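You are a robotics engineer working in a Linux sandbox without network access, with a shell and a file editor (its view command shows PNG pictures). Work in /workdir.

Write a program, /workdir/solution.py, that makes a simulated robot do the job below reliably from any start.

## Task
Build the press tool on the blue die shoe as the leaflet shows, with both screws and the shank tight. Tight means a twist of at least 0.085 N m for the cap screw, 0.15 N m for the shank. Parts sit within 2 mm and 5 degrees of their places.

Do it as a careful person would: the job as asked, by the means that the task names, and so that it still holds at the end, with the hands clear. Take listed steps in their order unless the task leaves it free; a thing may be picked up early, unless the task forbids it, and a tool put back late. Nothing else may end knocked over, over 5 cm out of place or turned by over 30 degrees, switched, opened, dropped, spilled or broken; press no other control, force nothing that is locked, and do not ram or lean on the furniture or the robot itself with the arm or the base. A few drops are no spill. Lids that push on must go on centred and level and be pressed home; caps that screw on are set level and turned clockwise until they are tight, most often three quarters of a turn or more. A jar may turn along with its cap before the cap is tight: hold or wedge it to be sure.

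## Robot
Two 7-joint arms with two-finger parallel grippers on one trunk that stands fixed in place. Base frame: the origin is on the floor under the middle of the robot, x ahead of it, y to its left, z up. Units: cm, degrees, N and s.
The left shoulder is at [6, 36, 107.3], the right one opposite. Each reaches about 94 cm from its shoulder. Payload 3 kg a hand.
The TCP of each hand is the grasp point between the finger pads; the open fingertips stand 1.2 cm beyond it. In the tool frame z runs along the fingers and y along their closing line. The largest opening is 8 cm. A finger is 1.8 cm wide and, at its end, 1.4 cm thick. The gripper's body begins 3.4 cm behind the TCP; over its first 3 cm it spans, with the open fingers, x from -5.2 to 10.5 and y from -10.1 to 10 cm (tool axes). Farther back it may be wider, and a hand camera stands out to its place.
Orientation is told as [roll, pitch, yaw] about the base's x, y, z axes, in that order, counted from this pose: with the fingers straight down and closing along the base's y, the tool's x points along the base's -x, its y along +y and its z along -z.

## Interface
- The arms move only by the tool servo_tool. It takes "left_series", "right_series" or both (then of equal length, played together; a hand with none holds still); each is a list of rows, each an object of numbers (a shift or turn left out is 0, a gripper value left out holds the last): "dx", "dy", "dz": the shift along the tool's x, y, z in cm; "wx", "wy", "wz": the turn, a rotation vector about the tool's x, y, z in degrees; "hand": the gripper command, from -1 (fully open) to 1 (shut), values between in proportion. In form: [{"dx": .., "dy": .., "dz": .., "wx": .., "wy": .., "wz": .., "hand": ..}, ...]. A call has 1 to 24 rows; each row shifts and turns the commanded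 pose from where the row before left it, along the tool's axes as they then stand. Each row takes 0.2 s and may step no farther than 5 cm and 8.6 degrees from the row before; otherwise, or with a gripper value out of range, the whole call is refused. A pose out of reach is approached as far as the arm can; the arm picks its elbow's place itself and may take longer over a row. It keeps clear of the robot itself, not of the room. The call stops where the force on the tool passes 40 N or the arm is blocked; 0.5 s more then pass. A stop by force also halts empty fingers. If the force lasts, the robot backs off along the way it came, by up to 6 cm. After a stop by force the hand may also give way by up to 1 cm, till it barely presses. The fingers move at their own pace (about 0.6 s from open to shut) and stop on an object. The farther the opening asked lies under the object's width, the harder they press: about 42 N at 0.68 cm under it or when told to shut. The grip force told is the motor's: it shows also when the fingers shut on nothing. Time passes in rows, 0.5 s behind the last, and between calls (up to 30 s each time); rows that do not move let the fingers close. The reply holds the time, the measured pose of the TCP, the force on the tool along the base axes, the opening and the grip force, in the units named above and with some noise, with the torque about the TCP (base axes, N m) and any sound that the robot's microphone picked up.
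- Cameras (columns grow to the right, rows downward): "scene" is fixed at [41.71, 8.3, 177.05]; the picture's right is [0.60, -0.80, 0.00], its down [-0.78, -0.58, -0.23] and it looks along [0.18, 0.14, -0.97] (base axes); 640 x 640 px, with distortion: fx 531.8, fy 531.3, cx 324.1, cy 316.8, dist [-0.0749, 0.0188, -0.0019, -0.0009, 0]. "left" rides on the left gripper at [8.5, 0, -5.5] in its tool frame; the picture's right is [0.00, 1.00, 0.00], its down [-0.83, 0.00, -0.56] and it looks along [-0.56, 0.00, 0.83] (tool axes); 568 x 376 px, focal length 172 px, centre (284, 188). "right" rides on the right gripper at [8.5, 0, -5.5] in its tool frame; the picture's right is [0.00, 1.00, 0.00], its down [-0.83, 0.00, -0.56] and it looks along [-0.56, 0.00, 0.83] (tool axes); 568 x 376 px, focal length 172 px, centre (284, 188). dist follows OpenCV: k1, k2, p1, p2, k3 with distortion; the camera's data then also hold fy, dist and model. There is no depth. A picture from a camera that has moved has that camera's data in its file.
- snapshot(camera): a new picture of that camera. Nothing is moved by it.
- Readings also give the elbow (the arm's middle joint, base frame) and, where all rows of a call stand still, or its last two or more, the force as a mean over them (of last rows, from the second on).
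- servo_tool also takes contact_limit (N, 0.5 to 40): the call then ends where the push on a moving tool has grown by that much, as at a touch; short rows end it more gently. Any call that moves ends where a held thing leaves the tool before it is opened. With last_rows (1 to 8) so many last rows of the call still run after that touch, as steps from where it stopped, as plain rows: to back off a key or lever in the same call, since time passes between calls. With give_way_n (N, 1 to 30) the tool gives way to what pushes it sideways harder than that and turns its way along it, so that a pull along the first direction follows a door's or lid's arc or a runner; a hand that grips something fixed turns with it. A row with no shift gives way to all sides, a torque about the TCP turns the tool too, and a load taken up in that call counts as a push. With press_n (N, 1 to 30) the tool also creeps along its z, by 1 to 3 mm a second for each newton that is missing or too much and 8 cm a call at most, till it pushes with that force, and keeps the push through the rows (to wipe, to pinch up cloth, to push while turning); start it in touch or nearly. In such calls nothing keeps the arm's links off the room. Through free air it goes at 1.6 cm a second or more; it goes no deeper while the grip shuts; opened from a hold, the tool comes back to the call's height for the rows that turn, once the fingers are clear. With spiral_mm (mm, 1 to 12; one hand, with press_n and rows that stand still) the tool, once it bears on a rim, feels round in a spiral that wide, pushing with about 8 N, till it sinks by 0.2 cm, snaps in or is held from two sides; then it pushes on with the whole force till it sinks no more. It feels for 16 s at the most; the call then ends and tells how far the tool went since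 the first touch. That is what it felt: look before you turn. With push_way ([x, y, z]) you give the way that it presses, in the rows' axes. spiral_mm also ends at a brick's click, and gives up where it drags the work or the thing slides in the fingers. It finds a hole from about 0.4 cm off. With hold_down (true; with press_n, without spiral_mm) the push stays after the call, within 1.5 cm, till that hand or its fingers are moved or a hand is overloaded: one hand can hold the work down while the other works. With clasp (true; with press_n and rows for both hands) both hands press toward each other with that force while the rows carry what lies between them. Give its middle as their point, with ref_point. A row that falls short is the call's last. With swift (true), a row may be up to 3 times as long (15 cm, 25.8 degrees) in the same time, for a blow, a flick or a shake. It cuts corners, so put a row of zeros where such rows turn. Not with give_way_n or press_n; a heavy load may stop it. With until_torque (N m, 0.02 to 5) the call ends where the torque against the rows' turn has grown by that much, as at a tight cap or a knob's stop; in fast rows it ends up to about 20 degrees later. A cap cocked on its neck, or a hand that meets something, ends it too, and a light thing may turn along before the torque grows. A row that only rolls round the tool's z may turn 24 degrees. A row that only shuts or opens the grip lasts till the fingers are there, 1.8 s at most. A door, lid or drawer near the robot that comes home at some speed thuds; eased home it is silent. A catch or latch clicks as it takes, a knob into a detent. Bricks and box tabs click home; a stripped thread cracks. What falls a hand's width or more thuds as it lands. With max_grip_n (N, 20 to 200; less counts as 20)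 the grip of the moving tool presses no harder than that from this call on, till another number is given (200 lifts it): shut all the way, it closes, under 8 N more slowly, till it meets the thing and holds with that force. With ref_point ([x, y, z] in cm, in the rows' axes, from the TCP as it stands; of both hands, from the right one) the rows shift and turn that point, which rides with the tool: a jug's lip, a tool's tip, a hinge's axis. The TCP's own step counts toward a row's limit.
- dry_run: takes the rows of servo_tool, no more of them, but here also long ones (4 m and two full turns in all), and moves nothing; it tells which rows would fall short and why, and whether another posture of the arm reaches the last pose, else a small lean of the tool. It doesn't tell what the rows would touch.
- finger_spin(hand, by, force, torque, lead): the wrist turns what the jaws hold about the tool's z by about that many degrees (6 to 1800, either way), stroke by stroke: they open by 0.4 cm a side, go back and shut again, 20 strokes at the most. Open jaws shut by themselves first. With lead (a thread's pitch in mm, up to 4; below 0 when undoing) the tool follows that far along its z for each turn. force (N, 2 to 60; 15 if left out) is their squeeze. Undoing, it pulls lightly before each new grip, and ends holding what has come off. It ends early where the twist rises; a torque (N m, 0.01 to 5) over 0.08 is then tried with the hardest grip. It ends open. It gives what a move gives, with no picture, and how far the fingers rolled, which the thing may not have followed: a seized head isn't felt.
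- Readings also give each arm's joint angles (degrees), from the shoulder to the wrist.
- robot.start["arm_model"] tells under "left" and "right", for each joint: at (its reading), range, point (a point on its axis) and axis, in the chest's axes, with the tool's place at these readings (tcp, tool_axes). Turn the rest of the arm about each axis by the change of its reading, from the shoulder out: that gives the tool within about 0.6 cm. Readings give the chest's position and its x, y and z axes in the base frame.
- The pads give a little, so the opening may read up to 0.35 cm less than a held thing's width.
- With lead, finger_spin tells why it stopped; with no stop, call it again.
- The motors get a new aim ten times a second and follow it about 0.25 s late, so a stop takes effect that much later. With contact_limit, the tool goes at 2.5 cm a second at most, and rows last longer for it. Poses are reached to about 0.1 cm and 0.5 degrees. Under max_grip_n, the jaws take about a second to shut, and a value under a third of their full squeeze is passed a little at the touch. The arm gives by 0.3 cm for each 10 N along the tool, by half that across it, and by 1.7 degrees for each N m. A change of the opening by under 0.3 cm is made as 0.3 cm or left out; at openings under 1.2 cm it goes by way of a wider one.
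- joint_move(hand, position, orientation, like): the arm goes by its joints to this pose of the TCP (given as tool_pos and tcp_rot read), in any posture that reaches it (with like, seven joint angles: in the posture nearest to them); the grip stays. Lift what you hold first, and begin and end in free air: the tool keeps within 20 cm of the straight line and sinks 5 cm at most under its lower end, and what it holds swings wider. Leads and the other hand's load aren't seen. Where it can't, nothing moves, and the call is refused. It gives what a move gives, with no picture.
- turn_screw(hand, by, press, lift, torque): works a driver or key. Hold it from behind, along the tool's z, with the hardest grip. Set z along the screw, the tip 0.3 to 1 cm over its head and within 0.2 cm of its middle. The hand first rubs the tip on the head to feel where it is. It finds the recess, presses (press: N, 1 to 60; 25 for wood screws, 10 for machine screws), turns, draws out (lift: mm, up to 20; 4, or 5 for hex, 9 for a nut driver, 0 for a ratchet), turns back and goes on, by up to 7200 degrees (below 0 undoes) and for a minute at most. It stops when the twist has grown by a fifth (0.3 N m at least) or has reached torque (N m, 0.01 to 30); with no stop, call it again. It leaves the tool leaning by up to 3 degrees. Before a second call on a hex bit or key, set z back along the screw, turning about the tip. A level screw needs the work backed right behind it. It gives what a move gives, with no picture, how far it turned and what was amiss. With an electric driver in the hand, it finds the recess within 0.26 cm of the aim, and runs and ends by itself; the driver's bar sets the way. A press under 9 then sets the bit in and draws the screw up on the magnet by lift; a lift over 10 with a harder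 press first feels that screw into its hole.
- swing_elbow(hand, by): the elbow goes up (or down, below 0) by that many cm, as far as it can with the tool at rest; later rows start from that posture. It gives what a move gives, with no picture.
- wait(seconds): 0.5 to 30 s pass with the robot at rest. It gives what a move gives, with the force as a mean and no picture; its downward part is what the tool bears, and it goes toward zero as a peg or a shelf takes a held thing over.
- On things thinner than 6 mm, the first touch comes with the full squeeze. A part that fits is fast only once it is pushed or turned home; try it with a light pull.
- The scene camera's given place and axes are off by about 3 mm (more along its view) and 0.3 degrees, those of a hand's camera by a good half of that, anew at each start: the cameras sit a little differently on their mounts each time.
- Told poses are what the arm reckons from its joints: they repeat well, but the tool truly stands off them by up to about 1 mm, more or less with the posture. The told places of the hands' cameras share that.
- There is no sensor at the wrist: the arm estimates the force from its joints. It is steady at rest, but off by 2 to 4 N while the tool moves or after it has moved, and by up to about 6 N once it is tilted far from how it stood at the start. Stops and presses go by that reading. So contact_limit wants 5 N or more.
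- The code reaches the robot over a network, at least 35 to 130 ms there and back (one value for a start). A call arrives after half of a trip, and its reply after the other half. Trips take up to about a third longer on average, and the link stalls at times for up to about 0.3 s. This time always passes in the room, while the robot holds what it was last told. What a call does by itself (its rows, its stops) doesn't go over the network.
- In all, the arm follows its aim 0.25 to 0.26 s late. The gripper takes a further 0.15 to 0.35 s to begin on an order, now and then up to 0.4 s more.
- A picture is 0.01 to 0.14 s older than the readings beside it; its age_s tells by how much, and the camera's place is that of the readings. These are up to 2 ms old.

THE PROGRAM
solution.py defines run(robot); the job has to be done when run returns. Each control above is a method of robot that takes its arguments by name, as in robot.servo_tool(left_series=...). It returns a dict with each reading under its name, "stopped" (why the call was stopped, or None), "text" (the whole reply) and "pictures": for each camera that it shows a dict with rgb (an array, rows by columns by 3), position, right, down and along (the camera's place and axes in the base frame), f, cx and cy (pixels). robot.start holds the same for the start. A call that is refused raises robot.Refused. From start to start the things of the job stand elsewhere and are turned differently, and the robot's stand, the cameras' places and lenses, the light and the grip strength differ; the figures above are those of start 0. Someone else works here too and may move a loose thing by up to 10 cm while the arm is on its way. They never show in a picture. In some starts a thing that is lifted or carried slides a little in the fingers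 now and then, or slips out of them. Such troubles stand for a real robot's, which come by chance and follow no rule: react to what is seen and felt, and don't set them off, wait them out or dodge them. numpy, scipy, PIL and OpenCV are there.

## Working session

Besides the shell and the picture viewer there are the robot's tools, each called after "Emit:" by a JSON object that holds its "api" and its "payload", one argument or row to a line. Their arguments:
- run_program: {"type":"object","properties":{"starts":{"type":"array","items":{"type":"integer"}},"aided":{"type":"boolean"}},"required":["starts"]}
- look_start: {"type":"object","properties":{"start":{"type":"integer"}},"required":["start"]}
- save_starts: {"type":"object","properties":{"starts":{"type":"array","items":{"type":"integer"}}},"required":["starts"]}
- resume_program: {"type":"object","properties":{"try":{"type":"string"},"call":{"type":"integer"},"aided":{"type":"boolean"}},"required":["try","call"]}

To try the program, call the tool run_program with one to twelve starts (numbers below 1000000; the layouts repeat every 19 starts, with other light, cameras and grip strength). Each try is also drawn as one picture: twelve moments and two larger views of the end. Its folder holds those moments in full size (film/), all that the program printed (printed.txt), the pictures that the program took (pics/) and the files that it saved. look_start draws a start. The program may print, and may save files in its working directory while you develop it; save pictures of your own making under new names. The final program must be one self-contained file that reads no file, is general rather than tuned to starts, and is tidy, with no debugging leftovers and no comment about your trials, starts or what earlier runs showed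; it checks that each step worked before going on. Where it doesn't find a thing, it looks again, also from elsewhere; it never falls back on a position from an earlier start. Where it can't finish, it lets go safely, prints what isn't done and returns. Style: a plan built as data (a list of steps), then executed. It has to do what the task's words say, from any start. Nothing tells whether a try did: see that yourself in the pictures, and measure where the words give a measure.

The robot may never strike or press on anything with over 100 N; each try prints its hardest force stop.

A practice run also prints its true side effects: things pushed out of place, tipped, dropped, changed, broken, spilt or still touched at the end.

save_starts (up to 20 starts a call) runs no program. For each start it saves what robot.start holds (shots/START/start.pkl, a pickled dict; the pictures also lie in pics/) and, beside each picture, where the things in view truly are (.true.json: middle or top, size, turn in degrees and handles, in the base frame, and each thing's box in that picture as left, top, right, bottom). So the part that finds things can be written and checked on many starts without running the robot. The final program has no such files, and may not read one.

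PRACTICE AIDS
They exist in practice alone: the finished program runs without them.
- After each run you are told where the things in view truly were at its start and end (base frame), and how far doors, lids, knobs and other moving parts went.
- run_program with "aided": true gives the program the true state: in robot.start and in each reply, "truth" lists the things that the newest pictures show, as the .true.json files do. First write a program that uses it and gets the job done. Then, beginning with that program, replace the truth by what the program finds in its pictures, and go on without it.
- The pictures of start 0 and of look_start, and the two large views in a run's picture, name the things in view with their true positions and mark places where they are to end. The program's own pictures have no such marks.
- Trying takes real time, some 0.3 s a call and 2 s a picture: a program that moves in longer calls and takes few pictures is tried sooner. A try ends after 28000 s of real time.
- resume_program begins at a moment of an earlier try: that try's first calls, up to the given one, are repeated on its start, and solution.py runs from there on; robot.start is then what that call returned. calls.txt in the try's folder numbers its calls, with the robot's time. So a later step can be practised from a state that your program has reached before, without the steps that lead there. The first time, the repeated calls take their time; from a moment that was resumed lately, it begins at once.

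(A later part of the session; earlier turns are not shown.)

Emit:
{"api": "run_program", "payload": {
  "starts": [38,39,40,41,44,45,49,53],
  "aided": true
}}

```text
start 38: the program ran to its end; ended at 849 s after 514 calls; force stops 0; side effects: none; picture: runs/027_start38/film.png
truly, at the start (base frame, cm): guide pillar middle [57.5, 43.9, 79.3], turned -85.0 degrees; die bush middle [51.7, 11.9, 75.1], turned 88.0 degrees; die spring middle [82.4, 13.4, 75.5], turned 114.0 degrees; punch middle [57.8, 39.4, 77.3], turned -85.0 degrees; guide pillar middle [52.7, 43.5, 79.3], turned -85.0 degrees; die bush middle [60.2, 19.7, 75.1], turned 7.0 degrees; die spring middle [74.3, 20.2, 75.5], turned 88.0 degrees; punch middle [53.0, 39.0, 77.3], turned -85.0 degrees; stripper plate middle [53.4, -15.1, 75.8], turned -91.0 degrees; punch plate middle [60.6, -15.2, 76.0], turned -91.0 degrees; clamp bridge middle [67.8, -15.3, 76.3], turned -91.0 degrees; cap screw middle [58.1, 35.4, 76.7], turned -85.0 degrees; cap screw middle [53.4, 35.0, 76.7], turned -85.0 degrees; shank middle [56.1, 30.2, 77.6], turned -85.0 degrees; wooden rest middle [60.6, -15.2, 74.7], turned -91.0 degrees; white tool block middle [55.7, 36.2, 75.3], turned -85.0 degrees
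truly, at the end (base frame, cm): guide pillar middle [66.0, 0.8, 79.0], turned -129.0 degrees; die spring middle [66.0, 0.8, 80.0], turned 54.0 degrees; punch middle [57.8, 39.4, 77.3], turned -85.0 degrees; guide pillar middle [66.0, 13.2, 79.0], turned -121.0 degrees; die spring middle [66.0, 13.2, 80.0], turned 98.0 degrees; punch middle [66.0, 8.5, 80.7], turned -37.0 degrees; stripper plate middle [66.0, 7.0, 78.1], turned -90.0 degrees; punch plate middle [66.0, 7.0, 82.1], turned -90.0 degrees; clamp bridge middle [67.8, -15.3, 76.3], turned -91.0 degrees; cap screw middle [58.1, 35.4, 76.7], turned -85.0 degrees; cap screw middle [53.4, 35.0, 76.7], turned -85.0 degrees; shank middle [56.1, 30.2, 77.6], turned -85.0 degrees; hex driver middle [81.0, -21.4, 80.9], turned -95.0 degrees; wooden rest middle [60.6, -15.2, 74.7], turned -91.0 degrees; new wheel middle [65.0, 72.0, 75.6], turned -90.0 degrees; white tool block middle [55.7, 36.2, 75.3], turned -85.0 degrees
338 punch plate: the right DROP
424 left punch: the left DROP
508 left punch: the punch cannot be reached where it is
508 left punch: the punch cannot be reached where it is
508 left punch: the punch cannot be reached where it is
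508 left punch: the punch cannot be reached where it is
508 left punch: the punch cannot be reached where it is
508 left punch: the punch cannot be reached where it is
511 Not done: left punch; right punch; clamp bridge; left cap screw; right cap screw; line up the bridge; run down the left cap screw; run down the right cap screw; tighten the left cap screw; tighten the right cap screw; put the hex driver back; shank; run down the shank; tighten the shank; square up the tool
514 END pi0.0 pi0.0 bu? bu? pl0.0y0 sp0.0 sp0.0 pl0.0y0 pu0.0 pu3.0 br23.5y-1 sc26.8 sc33.8 sh26.4

start 39: the program ran to its end; ended at 1162 s after 722 calls; force stops 0; side effects: none; picture: runs/027_start39/film.png
truly, at the start (base frame, cm): guide pillar middle [66.1, 29.0, 79.3], turned -104.0 degrees; die bush middle [61.9, 40.3, 75.1], turned 64.0 degrees; die spring middle [81.5, 27.1, 75.5], turned -108.0 degrees; punch middle [65.0, 24.6, 77.3], turned -104.0 degrees; guide pillar middle [61.5, 30.2, 79.3], turned -104.0 degrees; die bush middle [47.6, 0.9, 75.1], turned 65.0 degrees; die spring middle [51.7, 9.4, 75.5], turned -118.0 degrees; punch middle [60.4, 25.8, 77.3], turned -104.0 degrees; stripper plate middle [48.8, -33.4, 75.8], turned -84.0 degrees; punch plate middle [56.0, -32.6, 76.0], turned -84.0 degrees; clamp bridge middle [63.1, -31.9, 76.3], turned -84.0 degrees; cap screw middle [64.0, 20.7, 76.7], turned -104.0 degrees; cap screw middle [59.4, 21.9, 76.7], turned -104.0 degrees; shank middle [60.5, 16.5, 77.6], turned -104.0 degrees; hex driver middle [68.8, -16.2, 80.9], turned -128.0 degrees; white tool block middle [61.9, 22.3, 75.3], turned -104.0 degrees
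truly, at the end (base frame, cm): guide pillar middle [61.0, 3.1, 79.0], turned -128.0 degrees; die spring middle [61.0, -9.2, 80.0], turned -138.0 degrees; guide pillar middle [61.0, -9.3, 79.0], turned -127.0 degrees; die spring middle [61.0, 3.2, 80.0], turned -129.0 degrees; stripper plate middle [61.0, -3.0, 78.1], turned -90.0 degrees; punch plate middle [61.0, -3.1, 82.1], turned -91.0 degrees; clamp bridge middle [61.0, -3.2, 83.6], turned -107.0 degrees; cap screw middle [64.0, 20.7, 76.7], turned -104.0 degrees; cap screw middle [59.4, 22.0, 76.7], turned -105.0 degrees; shank middle [60.5, 16.5, 77.6], turned -104.0 degrees; new wheel middle [60.0, 62.0, 75.6], turned -90.0 degrees; wooden rest middle [55.9, -32.6, 74.7], turned -84.0 degrees; hex driver middle [68.8, -16.2, 80.9], turned -128.0 degrees; wheel guard middle [65.0, 83.0, 85.6], turned -90.0 degrees; worn wheel middle [65.0, 83.0, 83.0], turned -90.0 degrees; driver stand middle [69.0, -16.3, 76.0], turned -128.0 degrees
170 right die bush: the right stopped in row 5 (right hand): the held thing left the tool
220 right die bush: the die bush does not go in
347 right die spring: the left stopped in row 8 (left hand): the held thing left the tool
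433 punch plate: the right DROP
610 clamp bridge: the right DROP
656 left cap screw: the clamp bridge is not to be made out
663 left cap screw: the clamp bridge is not to be made out
670 left cap screw: the clamp bridge is not to be made out
677 left cap screw: the clamp bridge is not to be made out
684 left cap screw: the clamp bridge is not to be made out
691 left cap screw: the clamp bridge is not to be made out
698 left cap screw: the clamp bridge is not to be made out
719 Not done: left cap screw; right cap screw; line up the bridge; run down the left cap screw; run down the right cap screw; tighten the left cap screw; tighten the right cap screw; put the hex driver back; shank; run down the shank; tighten the shank; square up the tool
722 END pi0.1 pi0.1 bu? bu? pl0.0y0 sp0.0 sp0.0 pl0.1y-1 pu? pu? br0.2y-17 sc21.4 sc28.4 sh21.1

start 40: the program ran to its end; ended at 1351 s after 797 calls; force stops 0; side effects: none; picture: runs/027_start40/film.png
truly, at the start (base frame, cm): guide pillar middle [73.9, 20.8, 79.3], turned -84.0 degrees; die bush middle [82.3, 20.9, 75.1], turned -146.0 degrees; die spring middle [84.7, -5.3, 75.5], turned -151.0 degrees; punch middle [74.4, 16.3, 77.3], turned -84.0 degrees; guide pillar middle [69.2, 20.3, 79.3], turned -84.0 degrees; die bush middle [62.9, -7.8, 75.1], turned -120.0 degrees; die spring middle [84.7, -20.7, 75.5], turned 178.0 degrees; punch middle [69.6, 15.8, 77.3], turned -84.0 degrees; stripper plate middle [59.1, -36.8, 75.8], turned -84.0 degrees; punch plate middle [66.3, -36.1, 76.0], turned -84.0 degrees; clamp bridge middle [73.4, -35.3, 76.3], turned -84.0 degrees; cap screw middle [74.8, 12.4, 76.7], turned -84.0 degrees; cap screw middle [70.1, 11.9, 76.7], turned -84.0 degrees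; shank middle [73.0, 7.1, 77.6], turned -84.0 degrees; wooden rest middle [66.3, -36.1, 74.7], turned -84.0 degrees; hex driver middle [84.8, -43.1, 80.9], turned -53.0 degrees
truly, at the end (base frame, cm): guide pillar middle [71.0, -6.8, 79.0], turned -120.0 degrees; die spring middle [71.0, -6.8, 80.0], turned 135.0 degrees; punch middle [74.4, 16.3, 77.3], turned -84.0 degrees; guide pillar middle [71.0, -19.2, 79.0], turned -79.0 degrees; die spring middle [71.0, -19.2, 80.0], turned -142.0 degrees; punch middle [59.9, 1.2, 74.5], turned 153.0 degrees; stripper plate middle [71.0, -13.0, 78.1], turned -90.0 degrees; punch plate middle [71.0, -13.0, 82.1], turned -90.0 degrees; clamp bridge middle [73.5, -35.3, 76.3], turned -84.0 degrees; cap screw middle [74.8, 12.4, 76.7], turned -84.0 degrees; cap screw middle [70.1, 11.9, 76.7], turned -84.0 degrees; shank middle [73.0, 7.1, 77.6], turned -84.0 degrees; new wheel middle [70.0, 52.0, 75.6], turned -90.0 degrees; wheel guard middle [75.0, 73.0, 85.6], turned -90.0 degrees; hex driver middle [84.8, -43.1, 80.9], turned -53.0 degrees; wooden rest middle [66.3, -36.0, 74.7], turned -84.0 degrees
64 fetch each far die spring: the right DROP
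191 left die bush: the right DROP
562 left punch: the left DROP
617 left punch: the fingers met something over the punch
641 left punch: the punch is no longer where it was
728 left punch: the punch does not go in
744 left punch: the punch does not go in
760 left punch: the punch does not go in
776 left punch: the punch does not go in
794 Not done: left punch; right punch; clamp bridge; left cap screw; right cap screw; line up the bridge; run down the left cap screw; run down the right cap screw; tighten the left cap screw; tighten the right cap screw; put the hex driver back; shank; run down the shank; tighten the shank; square up the tool
797 END pi0.0 pi0.0 bu? bu? pl0.0y0 sp0.0 sp0.0 pl0.0y0 pu18.0/87 pu20.2/87 br23.6y6 sc22.3 sc29.4 sh21.7

start 41: the program ran to its end; ended at 2181 s after 1338 calls; force stops 0; side effects: none; picture: runs/027_start41/film.png
truly, at the start (base frame, cm): guide pillar middle [57.2, 28.9, 79.3], turned -118.0 degrees; die bush middle [64.7, 47.9, 75.1], turned -113.0 degrees; die spring middle [73.3, 8.1, 75.5], turned 178.0 degrees; punch middle [55.0, 24.9, 77.3], turned -118.0 degrees; guide pillar middle [52.9, 31.2, 79.3], turned -118.0 degrees; die bush middle [72.1, 21.9, 75.1], turned -126.0 degrees; die spring middle [73.1, -4.6, 75.5], turned -126.0 degrees; punch middle [50.8, 27.2, 77.3], turned -118.0 degrees; stripper plate middle [48.8, -25.3, 75.8], turned -68.0 degrees; punch plate middle [55.4, -22.6, 76.0], turned -68.0 degrees; clamp bridge middle [62.1, -19.9, 76.3], turned -68.0 degrees; cap screw middle [53.1, 21.4, 76.7], turned -118.0 degrees; cap screw middle [48.9, 23.7, 76.7], turned -118.0 degrees; shank middle [48.6, 18.2, 77.6], turned -118.0 degrees; hex driver middle [76.5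, -19.8, 80.9], turned -80.0 degrees; wooden rest middle [55.4, -22.6, 74.7], turned -68.0 degrees
truly, at the end (base frame, cm): guide pillar middle [61.0, -4.2, 79.0], turned -49.0 degrees; die spring middle [61.0, 8.2, 80.0], turned 148.0 degrees; guide pillar middle [61.0, 8.2, 79.0], turned -146.0 degrees; die spring middle [60.9, -4.2, 80.0], turned 150.0 degrees; stripper plate middle [61.0, 2.0, 78.1], turned -90.0 degrees; punch plate middle [60.9, 1.9, 82.1], turned -90.0 degrees; clamp bridge middle [61.0, 2.0, 83.6], turned -90.0 degrees; cap screw middle [60.9, 5.6, 83.6], turned -156.0 degrees; cap screw middle [60.9, -1.8, 83.6], turned -137.0 degrees; shank middle [61.0, 2.0, 85.6], turned 170.0 degrees; new wheel middle [60.0, 67.0, 75.6], turned -90.0 degrees; hex driver middle [76.9, -19.8, 80.9], turned -34.0 degrees; wooden rest middle [55.4, -22.6, 74.7], turned -68.0 degrees; driver stand middle [76.6, -19.6, 76.0], turned -80.0 degrees; wheel guard middle [65.0, 88.0, 85.6], turned -90.0 degrees; worn wheel middle [65.0, 88.0, 83.0], turned -90.0 degrees
96 right guide pillar: the left DROP
196 right guide pillar: the guide pillar is no longer where it was
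431 stripper plate: the right DROP
551 right die spring: the right DROP
849 right cap screw: the left DROP
953 right cap screw: the right stopped in row 10 (right hand): the arm was blocked
1080 tighten the left cap screw: the right DROP
1187 shank: the left DROP
1335 The press tool is built.
1338 END pi0.0 pi0.0 bu? bu? pl0.0y0 sp0.0 sp0.1 pl0.1y0 pu? pu? br0.0y0 sc0.2 sc0.1 sh0.0

start 44: the program ran to its end; ended at 1113 s after 682 calls; force stops 0; side effects: none; picture: runs/027_start44/film.png
truly, at the start (base frame, cm): guide pillar middle [54.3, 24.7, 79.3], turned -89.0 degrees; die bush middle [69.7, -3.1, 75.1], turned -24.0 degrees; die spring middle [55.5, 4.1, 75.5], turned -103.0 degrees; punch middle [54.4, 20.2, 77.3], turned -89.0 degrees; guide pillar middle [49.5, 24.6, 79.3], turned -89.0 degrees; die bush middle [72.3, -15.1, 75.1], turned 129.0 degrees; die spring middle [67.3, 24.3, 75.5], turned 25.0 degrees; punch middle [49.6, 20.1, 77.3], turned -89.0 degrees; stripper plate middle [48.2, -33.1, 75.8], turned -108.0 degrees; punch plate middle [55.1, -35.4, 76.0], turned -108.0 degrees; clamp bridge middle [61.9, -37.7, 76.3], turned -108.0 degrees; cap screw middle [54.5, 16.2, 76.7], turned -89.0 degrees; cap screw middle [49.7, 16.1, 76.7], turned -89.0 degrees; shank middle [52.2, 11.1, 77.6], turned -89.0 degrees; white tool block middle [52.0, 17.1, 75.3], turned -89.0 degrees; hex driver middle [74.8, -33.0, 80.9], turned -111.0 degrees
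truly, at the end (base frame, cm): guide pillar middle [61.0, -6.8, 79.0], turned -123.0 degrees; die bush middle [61.0, -11.5, 76.6], turned -4.0 degrees; die spring middle [61.0, -6.8, 77.9], turned -103.0 degrees; punch middle [54.4, 20.2, 77.3], turned -89.0 degrees; guide pillar middle [61.0, -19.2, 79.0], turned -122.0 degrees; die spring middle [61.0, -19.2, 77.9], turned 7.0 degrees; punch middle [49.6, 20.1, 77.3], turned -89.0 degrees; stripper plate middle [61.1, -13.1, 78.1], turned -129.0 degrees; punch plate middle [61.0, -13.0, 80.0], turned -90.0 degrees; clamp bridge middle [61.9, -37.7, 76.3], turned -108.0 degrees; cap screw middle [54.5, 16.2, 76.7], turned -89.0 degrees; cap screw middle [49.7, 16.1, 76.7], turned -89.0 degrees; shank middle [52.2, 11.1, 77.6], turned -89.0 degrees; wheel guard middle [65.0, 73.0, 85.6], turned -90.0 degrees; worn wheel middle [65.0, 73.0, 83.0], turned -90.0 degrees; new wheel middle [60.0, 52.0, 75.6], turned -90.0 degrees
220 stripper plate: the right DROP
347 punch plate: the right DROP
411 punch plate: the punch plate is not seen in its place
465 punch plate: the punch plate is not seen in its place
515 punch plate: the punch plate is not seen in its place
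569 punch plate: the punch plate is not seen in its place
626 punch plate: the punch plate is not seen in its place
677 punch plate: the punch plate is not seen in its place
679 Not done: punch plate; left punch; right punch; clamp bridge; left cap screw; right cap screw; line up the bridge; run down the left cap screw; run down the right cap screw; tighten the left cap screw; tighten the right cap screw; put the hex driver back; shank; run down the shank; tighten the shank; square up the tool
682 END pi0.0 pi0.0 bu0.0 bu3.0 pl0.1y-39 sp2.1 sp2.1 pl2.1y0 pu32.6 pu35.5 br25.8y-18 sc27.2 sc34.2 sh26.9

start 45: the program ran to its end; ended at 932 s after 577 calls; force stops 0; side effects: none; picture: runs/027_start45/film.png
truly, at the start (base frame, cm): guide pillar middle [56.2, 31.6, 79.3], turned -115.0 degrees; die bush middle [52.9, 10.0, 75.1], turned 76.0 degrees; die spring middle [69.8, 6.6, 75.5], turned 34.0 degrees; punch middle [54.3, 27.6, 77.3], turned -115.0 degrees; guide pillar middle [51.9, 33.7, 79.3], turned -115.0 degrees; die bush middle [54.3, 1.1, 75.1], turned -19.0 degrees; die spring middle [49.5, -1.9, 75.5], turned 17.0 degrees; punch middle [49.9, 29.6, 77.3], turned -115.0 degrees; stripper plate middle [48.1, -18.4, 75.8], turned -108.0 degrees; punch plate middle [54.9, -20.6, 76.0], turned -108.0 degrees; clamp bridge middle [61.7, -22.9, 76.3], turned -108.0 degrees; cap screw middle [52.6, 24.0, 76.7], turned -115.0 degrees; cap screw middle [48.2, 26.0, 76.7], turned -115.0 degrees; shank middle [48.3, 20.4, 77.6], turned -115.0 degrees; wooden rest middle [54.9, -20.6, 74.7], turned -108.0 degrees; white tool block middle [50.8, 25.9, 75.3], turned -115.0 degrees
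truly, at the end (base frame, cm): guide pillar middle [61.0, -4.2, 79.0], turned -149.0 degrees; die spring middle [60.9, -4.2, 80.0], turned 83.0 degrees; punch middle [61.0, 3.5, 80.7], turned -141.0 degrees; guide pillar middle [61.0, 8.2, 79.0], turned -141.0 degrees; die spring middle [61.0, 8.2, 80.0], turned 66.0 degrees; punch middle [61.0, 0.5, 80.7], turned -142.0 degrees; stripper plate middle [61.0, 2.0, 78.1], turned -90.0 degrees; punch plate middle [61.0, 2.0, 82.1], turned -90.0 degrees; clamp bridge middle [60.8, 1.7, 83.6], turned 0.0 degrees; cap screw middle [52.6, 24.0, 76.7], turned -115.0 degrees; cap screw middle [48.2, 26.0, 76.7], turned -113.0 degrees; shank middle [48.3, 20.4, 77.6], turned -115.0 degrees; new wheel middle [60.0, 67.0, 75.6], turned -90.0 degrees; wooden rest middle [54.9, -20.6, 74.7], turned -108.0 degrees; hex driver middle [83.2, -24.4, 80.9], turned -108.0 degrees; wheel guard middle [65.0, 88.0, 85.6], turned -90.0 degrees
466 clamp bridge: the right DROP
512 left cap screw: the clamp bridge is not to be made out
519 left cap screw: the clamp bridge is not to be made out
526 left cap screw: the clamp bridge is not to be made out
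533 left cap screw: the clamp bridge is not to be made out
540 left cap screw: the clamp bridge is not to be made out
547 left cap screw: the clamp bridge is not to be made out
554 left cap screw: the clamp bridge is not to be made out
574 Not done: left cap screw; right cap screw; line up the bridge; run down the left cap screw; run down the right cap screw; tighten the left cap screw; tighten the right cap screw; put the hex driver back; shank; run down the shank; tighten the shank; square up the tool
577 END pi0.0 pi0.0 bu? bu? pl0.0y0 sp0.0 sp0.1 pl0.0y0 pu0.0 pu0.0 br0.4y-90 sc21.3 sc27.9 sh23.7

start 49: the program ran to its end; ended at 862 s after 514 calls; force stops 0; side effects: none; picture: runs/027_start49/film.png
truly, at the start (base frame, cm): guide pillar middle [69.5, 39.9, 79.3], turned -74.0 degrees; die bush middle [75.2, -4.7, 75.1], turned -127.0 degrees; die spring middle [49.1, 8.8, 75.5], turned 61.0 degrees; punch middle [70.7, 35.5, 77.3], turned -74.0 degrees; guide pillar middle [64.9, 38.5, 79.3], turned -74.0 degrees; die bush middle [54.2, 16.8, 75.1], turned -138.0 degrees; die spring middle [49.7, 32.1, 75.5], turned 51.0 degrees; punch middle [66.1, 34.2, 77.3], turned -74.0 degrees; stripper plate middle [52.3, -18.7, 75.8], turned -100.0 degrees; punch plate middle [59.4, -19.9, 76.0], turned -100.0 degrees; clamp bridge middle [66.5, -21.2, 76.3], turned -100.0 degrees; cap screw middle [71.9, 31.7, 76.7], turned -74.0 degrees; cap screw middle [67.3, 30.4, 76.7], turned -74.0 degrees; shank middle [71.0, 26.2, 77.6], turned -74.0 degrees; new wheel middle [65.0, 67.0, 75.6], turned -90.0 degrees; white tool block middle [69.3, 32.0, 75.3], turned -74.0 degrees
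truly, at the end (base frame, cm): guide pillar middle [66.0, 8.2, 79.0], turned -111.0 degrees; die spring middle [66.0, -4.2, 80.0], turned 40.0 degrees; punch middle [65.9, 3.4, 80.8], turned -56.0 degrees; guide pillar middle [66.0, -4.2, 79.0], turned -109.0 degrees; die spring middle [66.0, 8.2, 80.0], turned 30.0 degrees; punch middle [66.1, 34.2, 77.3], turned -74.0 degrees; stripper plate middle [66.0, 2.0, 78.1], turned -90.0 degrees; punch plate middle [66.0, 2.0, 82.1], turned -90.0 degrees; clamp bridge middle [66.5, -21.2, 76.3], turned -100.0 degrees; cap screw middle [71.9, 31.7, 76.7], turned -74.0 degrees; cap screw middle [67.3, 30.4, 76.7], turned -74.0 degrees; shank middle [71.0, 26.2, 77.6], turned -74.0 degrees; new wheel middle [65.0, 67.0, 75.6], turned -90.0 degrees; hex driver middle [80.4, -22.5, 80.9], turned -59.0 degrees; wooden rest middle [59.4, -19.9, 74.7], turned -100.0 degrees; driver stand middle [80.5, -22.3, 76.0], turned -59.0 degrees
214 stripper plate: the right DROP
428 left punch: the left DROP
509 left punch: the punch cannot be reached where it is
509 left punch: the punch cannot be reached where it is
509 left punch: the punch cannot be reached where it is
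509 left punch: the punch cannot be reached where it is
509 left punch: the punch cannot be reached where it is
509 left punch: the punch cannot be reached where it is
511 Not done: left punch; right punch; clamp bridge; left cap screw; right cap screw; line up the bridge; run down the left cap screw; run down the right cap screw; tighten the left cap screw; tighten the right cap screw; put the hex driver back; shank; run down the shank; tighten the shank; square up the tool
514 END pi0.0 pi0.0 bu0.0 bu3.0 pl0.0/180y0 sp0.0 sp0.0 pl0.0y0 pu0.1 pu2.9 br24.3y-10 sc25.7 sc32.8 sh26.0

start 53: the program ran to its end; ended at 259 s after 153 calls; force stops 0; side effects: none; picture: runs/027_start53/film.png
truly, at the start (base frame, cm): guide pillar middle [51.0, 23.5, 79.3], turned -89.0 degrees; die bush middle [77.0, -2.9, 75.1], turned 8.0 degrees; die spring middle [76.1, 13.7, 75.5], turned -78.0 degrees; punch middle [51.1, 19.0, 77.3], turned -89.0 degrees; guide pillar middle [46.2, 23.4, 79.3], turned -89.0 degrees; die bush middle [73.1, 3.8, 75.1], turned 91.0 degrees; die spring middle [61.0, 3.8, 75.5], turned 106.0 degrees; punch middle [46.3, 18.9, 77.3], turned -89.0 degrees; stripper plate middle [47.6, -30.2, 75.8], turned -82.0 degrees; punch plate middle [54.7, -29.2, 76.0], turned -82.0 degrees; clamp bridge middle [61.8, -28.2, 76.3], turned -82.0 degrees; cap screw middle [51.2, 15.0, 76.7], turned -89.0 degrees; cap screw middle [46.4, 14.9, 76.7], turned -89.0 degrees; shank middle [48.9, 10.0, 77.6], turned -89.0 degrees; hex driver middle [57.9, -42.5, 80.9], turned -82.0 degrees; wooden rest middle [54.7, -29.2, 74.7], turned -82.0 degrees
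truly, at the end (base frame, cm): guide pillar middle [56.0, -1.8, 79.0], turned 124.0 degrees; die bush middle [77.0, -2.9, 75.1], turned 8.0 degrees; die spring middle [76.1, 13.7, 75.5], turned -78.0 degrees; punch middle [51.1, 19.0, 77.3], turned -89.0 degrees; guide pillar middle [46.2, 23.4, 79.3], turned -89.0 degrees; die bush middle [73.1, 3.8, 75.1], turned 91.0 degrees; die spring middle [61.0, 3.8, 75.5], turned 106.0 degrees; punch middle [46.3, 18.9, 77.3], turned -89.0 degrees; stripper plate middle [47.6, -30.2, 75.8], turned -82.0 degrees; punch plate middle [54.7, -29.2, 76.0], turned -82.0 degrees; clamp bridge middle [61.8, -28.2, 76.3], turned -82.0 degrees; cap screw middle [51.2, 15.0, 76.7], turned -89.0 degrees; cap screw middle [46.4, 14.9, 76.7], turned -89.0 degrees; shank middle [48.9, 10.0, 77.6], turned -89.0 degrees; hex driver middle [57.9, -42.5, 80.9], turned -82.0 degrees; driver stand middle [58.1, -42.3, 76.0], turned -82.0 degrees
61 left guide pillar: the left DROP
146 left guide pillar: the guide pillar cannot be reached where it is
146 left guide pillar: the guide pillar cannot be reached where it is
146 left guide pillar: the guide pillar cannot be reached where it is
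146 left guide pillar: the guide pillar cannot be reached where it is
146 left guide pillar: the guide pillar cannot be reached where it is
146 left guide pillar: the guide pillar cannot be reached where it is
150 Not done: left guide pillar; right guide pillar; left die bush; right die bush; stripper plate; left die spring; right die spring; punch plate; left punch; right punch; clamp bridge; left cap screw; right cap screw; line up the bridge; run down the left cap screw; run down the right cap screw; tighten the left cap screw; tighten the right cap screw; put the hex driver back; shank; run down the shank; tighten the shank; square up the tool
153 END pi0.0 pi12.4 bu20.0 bu21.7 pl23.8y8 sp8.8 sp19.2 pl22.1y8 pu26.2 pu29.1 br22.2y8 sc21.0 sc28.0 sh20.9
```

```bash
cd /workdir && wc -l src/*.py && cat /tmp/f2.txt | tail -20; cat /tmp/f3.txt | tail -20; cat src/a_head.py src/b_parts.py
```

```text
   51 src/a_head.py
  222 src/b_parts.py
  316 src/c_vision.py
  172 src/d_locate.py
  246 src/e_arm.py
  372 src/f_bench.py
  405 src/g_handling.py
  143 src/h_screws.py
   54 src/i_plan.py
 1981 total
layout 2 ok drops 2 pushes 2 calls 592 16s
layout 3 ok drops 0 pushes 0 calls 496 7s
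layout 4 ok drops 3 pushes 0 calls 612 21s
layout 5 ok drops 3 pushes 0 calls 577 9s
layout 6 ok drops 6 pushes 1 calls 653 13s
layout 7 ok drops 3 pushes 2 calls 575 28s
layout 8 ok drops 8 pushes 3 calls 795 27s
layout 9 ok drops 4 pushes 2 calls 660 39s
layout 10 ok drops 2 pushes 0 calls 573 14s
layout 11 ok drops 1 pushes 1 calls 528 25s
layout 12 ok drops 0 pushes 0 calls 516 11s
layout 13 ok drops 3 pushes 1 calls 618 19s
layout 14 ok drops 0 pushes 0 calls 540 14s
layout 15 ok drops 5 pushes 1 calls 644 37s
layout 16 ok drops 1 pushes 1 calls 523 14s
layout 17 ok drops 3 pushes 0 calls 587 24s
layout 18 FAIL drops 2 pushes 0 calls 269 82s
  DROP punch at [77.6 -8.1 74. ] tilt 86
put in the right punch: the punch cannot be reached where it is
Not done: put in the right punch; put in the clamp bridge; put in the left cap screw; put in the right cap scr
  push die bush to [55.4 13.7 75. ] right lean 0
put in the right die bush: no grip is found for the die bush
Not done: put in the right die bush; put in the stripper plate; put in the left die spring; put in the right d
layout 9 ok drops 9 pushes 4 calls 882 26s
layout 10 ok drops 1 pushes 0 calls 542 14s
layout 11 ok drops 2 pushes 4 calls 577 51s
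layout 12 ok drops 1 pushes 0 calls 538 13s
layout 13 FAIL drops 2 pushes 0 calls 126 51s
  DROP guide pillar at [75.9 34.8 74. ] tilt 90
  take guide pillar left cost 17.0 lean [-34, 55]
put in the left die bush: the die bush cannot be reached where it is
Not done: put in the left die bush; put in the right die bush; put in the stripper plate; put in the left die 
layout 14 ok drops 4 pushes 1 calls 682 28s
layout 15 ok drops 4 pushes 3 calls 655 62s
layout 16 ok drops 1 pushes 0 calls 561 34s
layout 17 ok drops 1 pushes 0 calls 522 15s
layout 18 FAIL drops 5 pushes 2 calls 593 41s
  DROP hex driver at [ 94.5 -31.3  74. ] tilt 90
tighten the right cap screw: the hex driver cannot be reached where it is
Not done: tighten the right cap screw; put the hex driver back; put in the shank; run down the shank; tighten 
"""Builds the press tool on the blue die shoe. Lengths are in cm, angles in degrees."""
import re
from contextlib import suppress
from copy import copy
from dataclasses import dataclass, field
from itertools import chain, product

import cv2
import numpy as np
from scipy.optimize import least_squares
from scipy.spatial import KDTree
from scipy.spatial.transform import Rotation

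UP = np.array([0.0, 0.0, 1.0])
FINGERS_DOWN = np.diag([-1.0, 1.0, -1.0])
TABLE = 74.0


class Trouble(Exception):
    """A step did not go as it should."""


def unit(v):
    v = np.asarray(v, float)
    return v / np.maximum(np.linalg.norm(v, axis=-1, keepdims=True), 1e-9)


def wrap(angle, period=360.0):
    return (angle + period / 2) % period - period / 2


def turn(vector):
    return cv2.Rodrigues(np.radians(np.asarray(vector, float)))[0]


def turn_of(matrix):
    return Rotation.from_matrix(matrix).as_rotvec(degrees=True)


def heading(yaw):
    return np.array([np.cos(np.radians(yaw)), np.sin(np.radians(yaw)), 0.0])


def bearing(v):
    return float(np.degrees(np.arctan2(v[1], v[0])))


def tool_axes(yaw, lean=0.0):
    """Fingers down, turned by yaw; a lean over 0 tips the hand toward its camera's side."""
    return turn([0, 0, yaw]) @ turn([0, -lean, 0]) @ FINGERS_DOWN


# ------------------------------------------------------------------------------------- the parts

@dataclass(frozen=True)
class Kind:
    """A shape with its origin in the middle of its foot: a box, or a stack of cylinders."""
    name: str
    colour: str
    height: float
    box: tuple = ()      # length, width
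    drums: tuple = ()    # (from z, to z, radius) each
    rings: tuple = ()    # (x, radius) of each circle that shows on the top face
    grip: float = 0.0    # height of the TCP over the foot when it is carried
    step: int = 10       # the turn after which it can be taken or set down alike

    @property
    def width(self):
        return self.box[1] if self.box else 2 * self.drums[-1][2]

    @property
    def turns(self):
        return range(0, 360, 180 if self.box else self.step)

    @property
    def reversible(self):
        return len(self.drums) == 1

    @property
    def stands(self):
        """Whether it stands safely on the bare bench."""
        return len(self.drums) < 2 and self.height < 2 * self.width


def pairs(*rings):
    return tuple((side * x, radius) for x, radius in rings for side in (-1, 1))


PILLAR_X, PUNCH_X, SCREW_X = 6.2, 1.5, 3.7
SHOE = Kind("die shoe", "blue", 2.4, box=(17, 8), rings=pairs((PILLAR_X, 0.7), (PUNCH_X, 1.01)))
LUG = Kind("shoe's lug", "blue", 0.9, box=(2.2, 4))
BOLT = Kind("shoe's bolt", "grey", 0.55, drums=((0, 0.55, 0.58),))
BLOCK = Kind("tool block", "white", 2.6, box=(19, 9))
STAND = Kind("driver stand", "white", 4.0, box=(6, 6), rings=((0, 0.42),))
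DRIVER = Kind("hex driver", "orange", 12.6, drums=((0, 7, 0.25), (7, 12.1, 1.43)), rings=((0, 1.07),),
              grip=10.4, step=45)
PILLAR = Kind("guide pillar", "grey", 9.0, drums=((0, 9, 0.7),), rings=((0, 0.55),), grip=7.4)
BUSH = Kind("die bush", "brass", 2.2, drums=((0, 2.2, 1.0),), rings=((0, 0.36),), grip=2.35)
SPRING = Kind("die spring", "red", 3.0, drums=((0, 3, 1.13),), rings=((0, 0.8),), grip=2.5)
PUNCH = Kind("punch", "grey", 5.5, drums=((0, 4.7, 0.3), (4.7, 5.5, 0.6)), grip=5.75)
SCREW = Kind("cap screw", "grey", 3.1, drums=((0, 2.5, 0.3), (2.5, 3.1, 0.5)), rings=((0, 0.28),), grip=3.4)
SHANK = Kind("shank", "grey", 3.9, drums=((0, 0.9, 0.5), (0.9, 3.9, 1.25)), rings=((0, 1.1),), grip=3.2)
STRIPPER = Kind("stripper plate", "grey", 0.8, box=(15.2, 4), grip=0.8,
                rings=pairs((PILLAR_X, 0.78), (PUNCH_X, 0.38)))
PUNCH_PLATE = Kind("punch plate", "grey", 1.2, box=(15.2, 4), grip=0.9,
                   rings=pairs((PILLAR_X, 0.78), (PUNCH_X, 0.38), (SCREW_X, 0.34)))
BRIDGE = Kind("clamp bridge", "yellow", 1.8, box=(9.6, 3.6), grip=1.7,
              rings=pairs((SCREW_X, 0.36)) + ((0, 0.53),))
SHOE_FIXINGS = [(kind, (side * 9.6, 0, z)) for kind, z in ((LUG, 0), (BOLT, LUG.height)) for side in (-1, 1)]
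BLOCK_PLACES = [(PILLAR, (-7.5, 2.4, 0.8)), (PILLAR, (-7.5, -2.4, 0.8)),
                (PUNCH, (-3, 2.4, 0.55)), (PUNCH, (-3, -2.4, 0.55)),
                (SCREW, (1, 2.4, 1.2)), (SCREW, (1, -2.4, 1.2)), (SHANK, (6, 0, 1.7))]


@dataclass(eq=False)
class Pose:
    pos: np.ndarray
    axes: np.ndarray = field(default_factory=lambda: np.eye(3))

    def __matmul__(self, other):
        return Pose(self.out(other.pos), self.axes @ other.axes)

    def inverse(self):
        return Pose(-self.pos @ self.axes, self.axes.T)

    def out(self, points):
        return np.asarray(points, float) @ self.axes.T + self.pos

    def into(self, points):
        return (np.asarray(points, float) - self.pos) @ self.axes

    def shifted(self, by):
        return Pose(self.pos + by, self.axes)

    @property
    def yaw(self):
        return bearing(self.axes[:, 0])

    @property
    def tilt(self):
        return float(np.degrees(np.arccos(np.clip(self.axes[2, 2], -1, 1))))


def upright(x, y, z, yaw=0.0):
    return Pose(np.array([x, y, z], float), turn([0, 0, yaw]))


DRIVER_IN_STAND = upright(0, 0, 0.55, 22.5)


@dataclass(eq=False)
class Thing:
    kind: Kind
    pose: Pose
    built: bool = False
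    holder: "Thing" = None
    doubt: float = 0.0      # how far it may have gone from pose
    handled: bool = False   # once the fingers have been at it, it may lie in any way

    @property
    def middle(self):
        return self.pose.out(self.kind.height / 2 * UP)

    @property
    def top(self):
        return self.pose.out(skin(self.kind))[:, 2].max()

    @property
    def ways_up(self):
        """Its pose, and the same end over end where both ends are alike."""
        return [self.pose] + [self.pose @ Pose(self.kind.height * UP, turn([0, 180, 0]))] * self.kind.reversible

    def contains(self, points):
        local = self.pose.into(points)
        if self.kind.box:
            return (np.abs(local - self.kind.height / 2 * UP) < np.array([*self.kind.box, self.kind.height]) / 2).all(1)
        return np.any([(local[:, 2] > low) & (local[:, 2] < high) & (np.hypot(*local[:, :2].T) < radius)
                       for low, high, radius in self.kind.drums], 0)

    def hides(self, points, eye, margin=0.15):
        """Which of the points lie in or behind it, as seen from eye."""
        near = self.pose.into(points)
        rays = self.pose.into(eye) - near + 1e-9

        def between(axis, low, high):
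            return np.sort(np.clip((np.array([[low], [high]]) - near[:, axis]) / rays[:, axis], 0, 1), 0)

        if self.kind.box:
            spans = [between(axis, -size / 2 - margin, size / 2 + margin) for axis, size in enumerate(self.kind.box)]
            enter, leave = np.stack(spans + [between(2, 0, self.kind.height)], 1)
            return enter.max(0) < leave.min(0)
        hidden = np.zeros(len(near), bool)
        nearest = -(near[:, :2] * rays[:, :2]).sum(1) / (rays[:, :2] ** 2).sum(1)
        for low, high, radius in self.kind.drums:
            enter, leave = between(2, low, high)
            passes = near + np.clip(nearest, enter, leave)[:, None] * rays
            hidden |= (enter < leave) & (np.hypot(*passes[:, :2].T) < radius + margin)
        return hidden


def arc(centre, radius, count, start=0.0, span=2 * np.pi):
    angle = start + span * (np.arange(count) + 0.5) / count
    cos, sin = np.cos(angle), np.sin(angle)
    return np.asarray(centre) + radius * np.c_[cos, sin, 0 * cos], np.c_[-sin, cos, 0 * cos]


def line(a, b, count):
    a, b = np.asarray(a, float), np.asarray(b, float)
    return a + (b - a) * (np.arange(count)[:, None] + 0.5) / count, np.tile(unit(b - a), (count, 1))


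def joined(pieces):
    return np.vstack([piece[0] for piece in pieces]), np.vstack([piece[1] for piece in pieces])


def outline(kind, eye):
    """Points and tangents of the edges that show from eye, all in the part's frame."""
    top = kind.height
    pieces = [arc((x, 0, top), radius, 12) for x, radius in kind.rings if eye[2] > top]
    if kind.box:
        corners = np.array([[-1, -1], [1, -1], [1, 1], [-1, 1]]) * kind.box / 2
        for a, b in zip(corners, np.roll(corners, -1, 0)):
            count = int(10 + np.linalg.norm(b - a))
            pieces.append(line((*a, top), (*b, top), count))
            if (eye[:2] - a) @ unit(a + b) > 0.1 * abs(eye[2]):
                pieces.append(line((*a, 0), (*b, 0), count // 2))
        return joined(pieces)
    toward, far = np.arctan2(eye[1], eye[0]), max(np.hypot(*eye[:2]), 1e-6)
    for low, high, radius in kind.drums:
        half = np.arccos(min(radius / far, 1.0))
        for angle in (toward - half, toward + half) if half else ():
            x, y = radius * np.cos(angle), radius * np.sin(angle)
            pieces.append(line((x, y, low + 0.1), (x, y, high - 0.1), int(3 + 2.5 * (high - low))))
        for z, faces_eye in [(low + 0.08, eye[2] < low)] + [(top - 0.08, eye[2] > top)] * (high == top):
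            if faces_eye:
                pieces.append(arc((0, 0, z), radius, 14, toward + half, 2 * (np.pi - half)))
            elif half:
                pieces.append(arc((0, 0, z), radius, 8, toward - half, 2 * half))
    points, tangents = joined(pieces)
    shows = ~Thing(kind, upright(0, 0, 0)).hides(points, eye, -0.05)
    return points[shows], tangents[shows]


def core(kind):
    """Points spread through the inside of a part."""
    if kind.box:
        return np.array([(x * kind.box[0], y * kind.box[1], kind.height / 2)
                         for x in (-0.45, -0.17, 0.17, 0.45) for y in (-0.33, 0.33)])
    low = kind.drums[-1][0] if kind is DRIVER else 0
    return np.linspace(low + 0.3, kind.height - 0.3, 6)[:, None] * UP


def skin(kind):
    """Points all over a part's top and sides, for keeping clear of it."""
    if kind.box:
        axes = [np.linspace(-size / 2, size / 2, int(size) + 2) for size in kind.box]
        return np.stack(np.meshgrid(*axes, [0, kind.height]), -1).reshape(-1, 3)
    return np.vstack([arc((0, 0, z), radius, 10)[0] for low, high, radius in kind.drums
                      for z in np.linspace(low, high, int(high - low) + 2)])


def resting(kind, spot, yaw, tilt=0.0):
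    """The pose of a part whose middle is over the spot and whose lowest point is level with it."""
    axes = turn([0, 0, yaw]) @ turn([0, tilt, 0])
    lowest = 0 if kind.box else min(z * axes[2, 2] - radius * abs(axes[2, 0])
                                    for low, high, radius in kind.drums for z in (low, high))
    return Pose(np.r_[spot[:2] - kind.height / 2 * axes[:2, 2], spot[2] - lowest], axes)


def lying_tilt(kind):
    """How far from upright a round part comes to lie: on its head and its tip, or on a long drum."""
    (_, _, thin), (low, high, thick) = kind.drums[0], kind.drums[-1]
    return 90 - (np.degrees(np.arctan2(thick - thin, low)) if high - low < 1 else 0)
```

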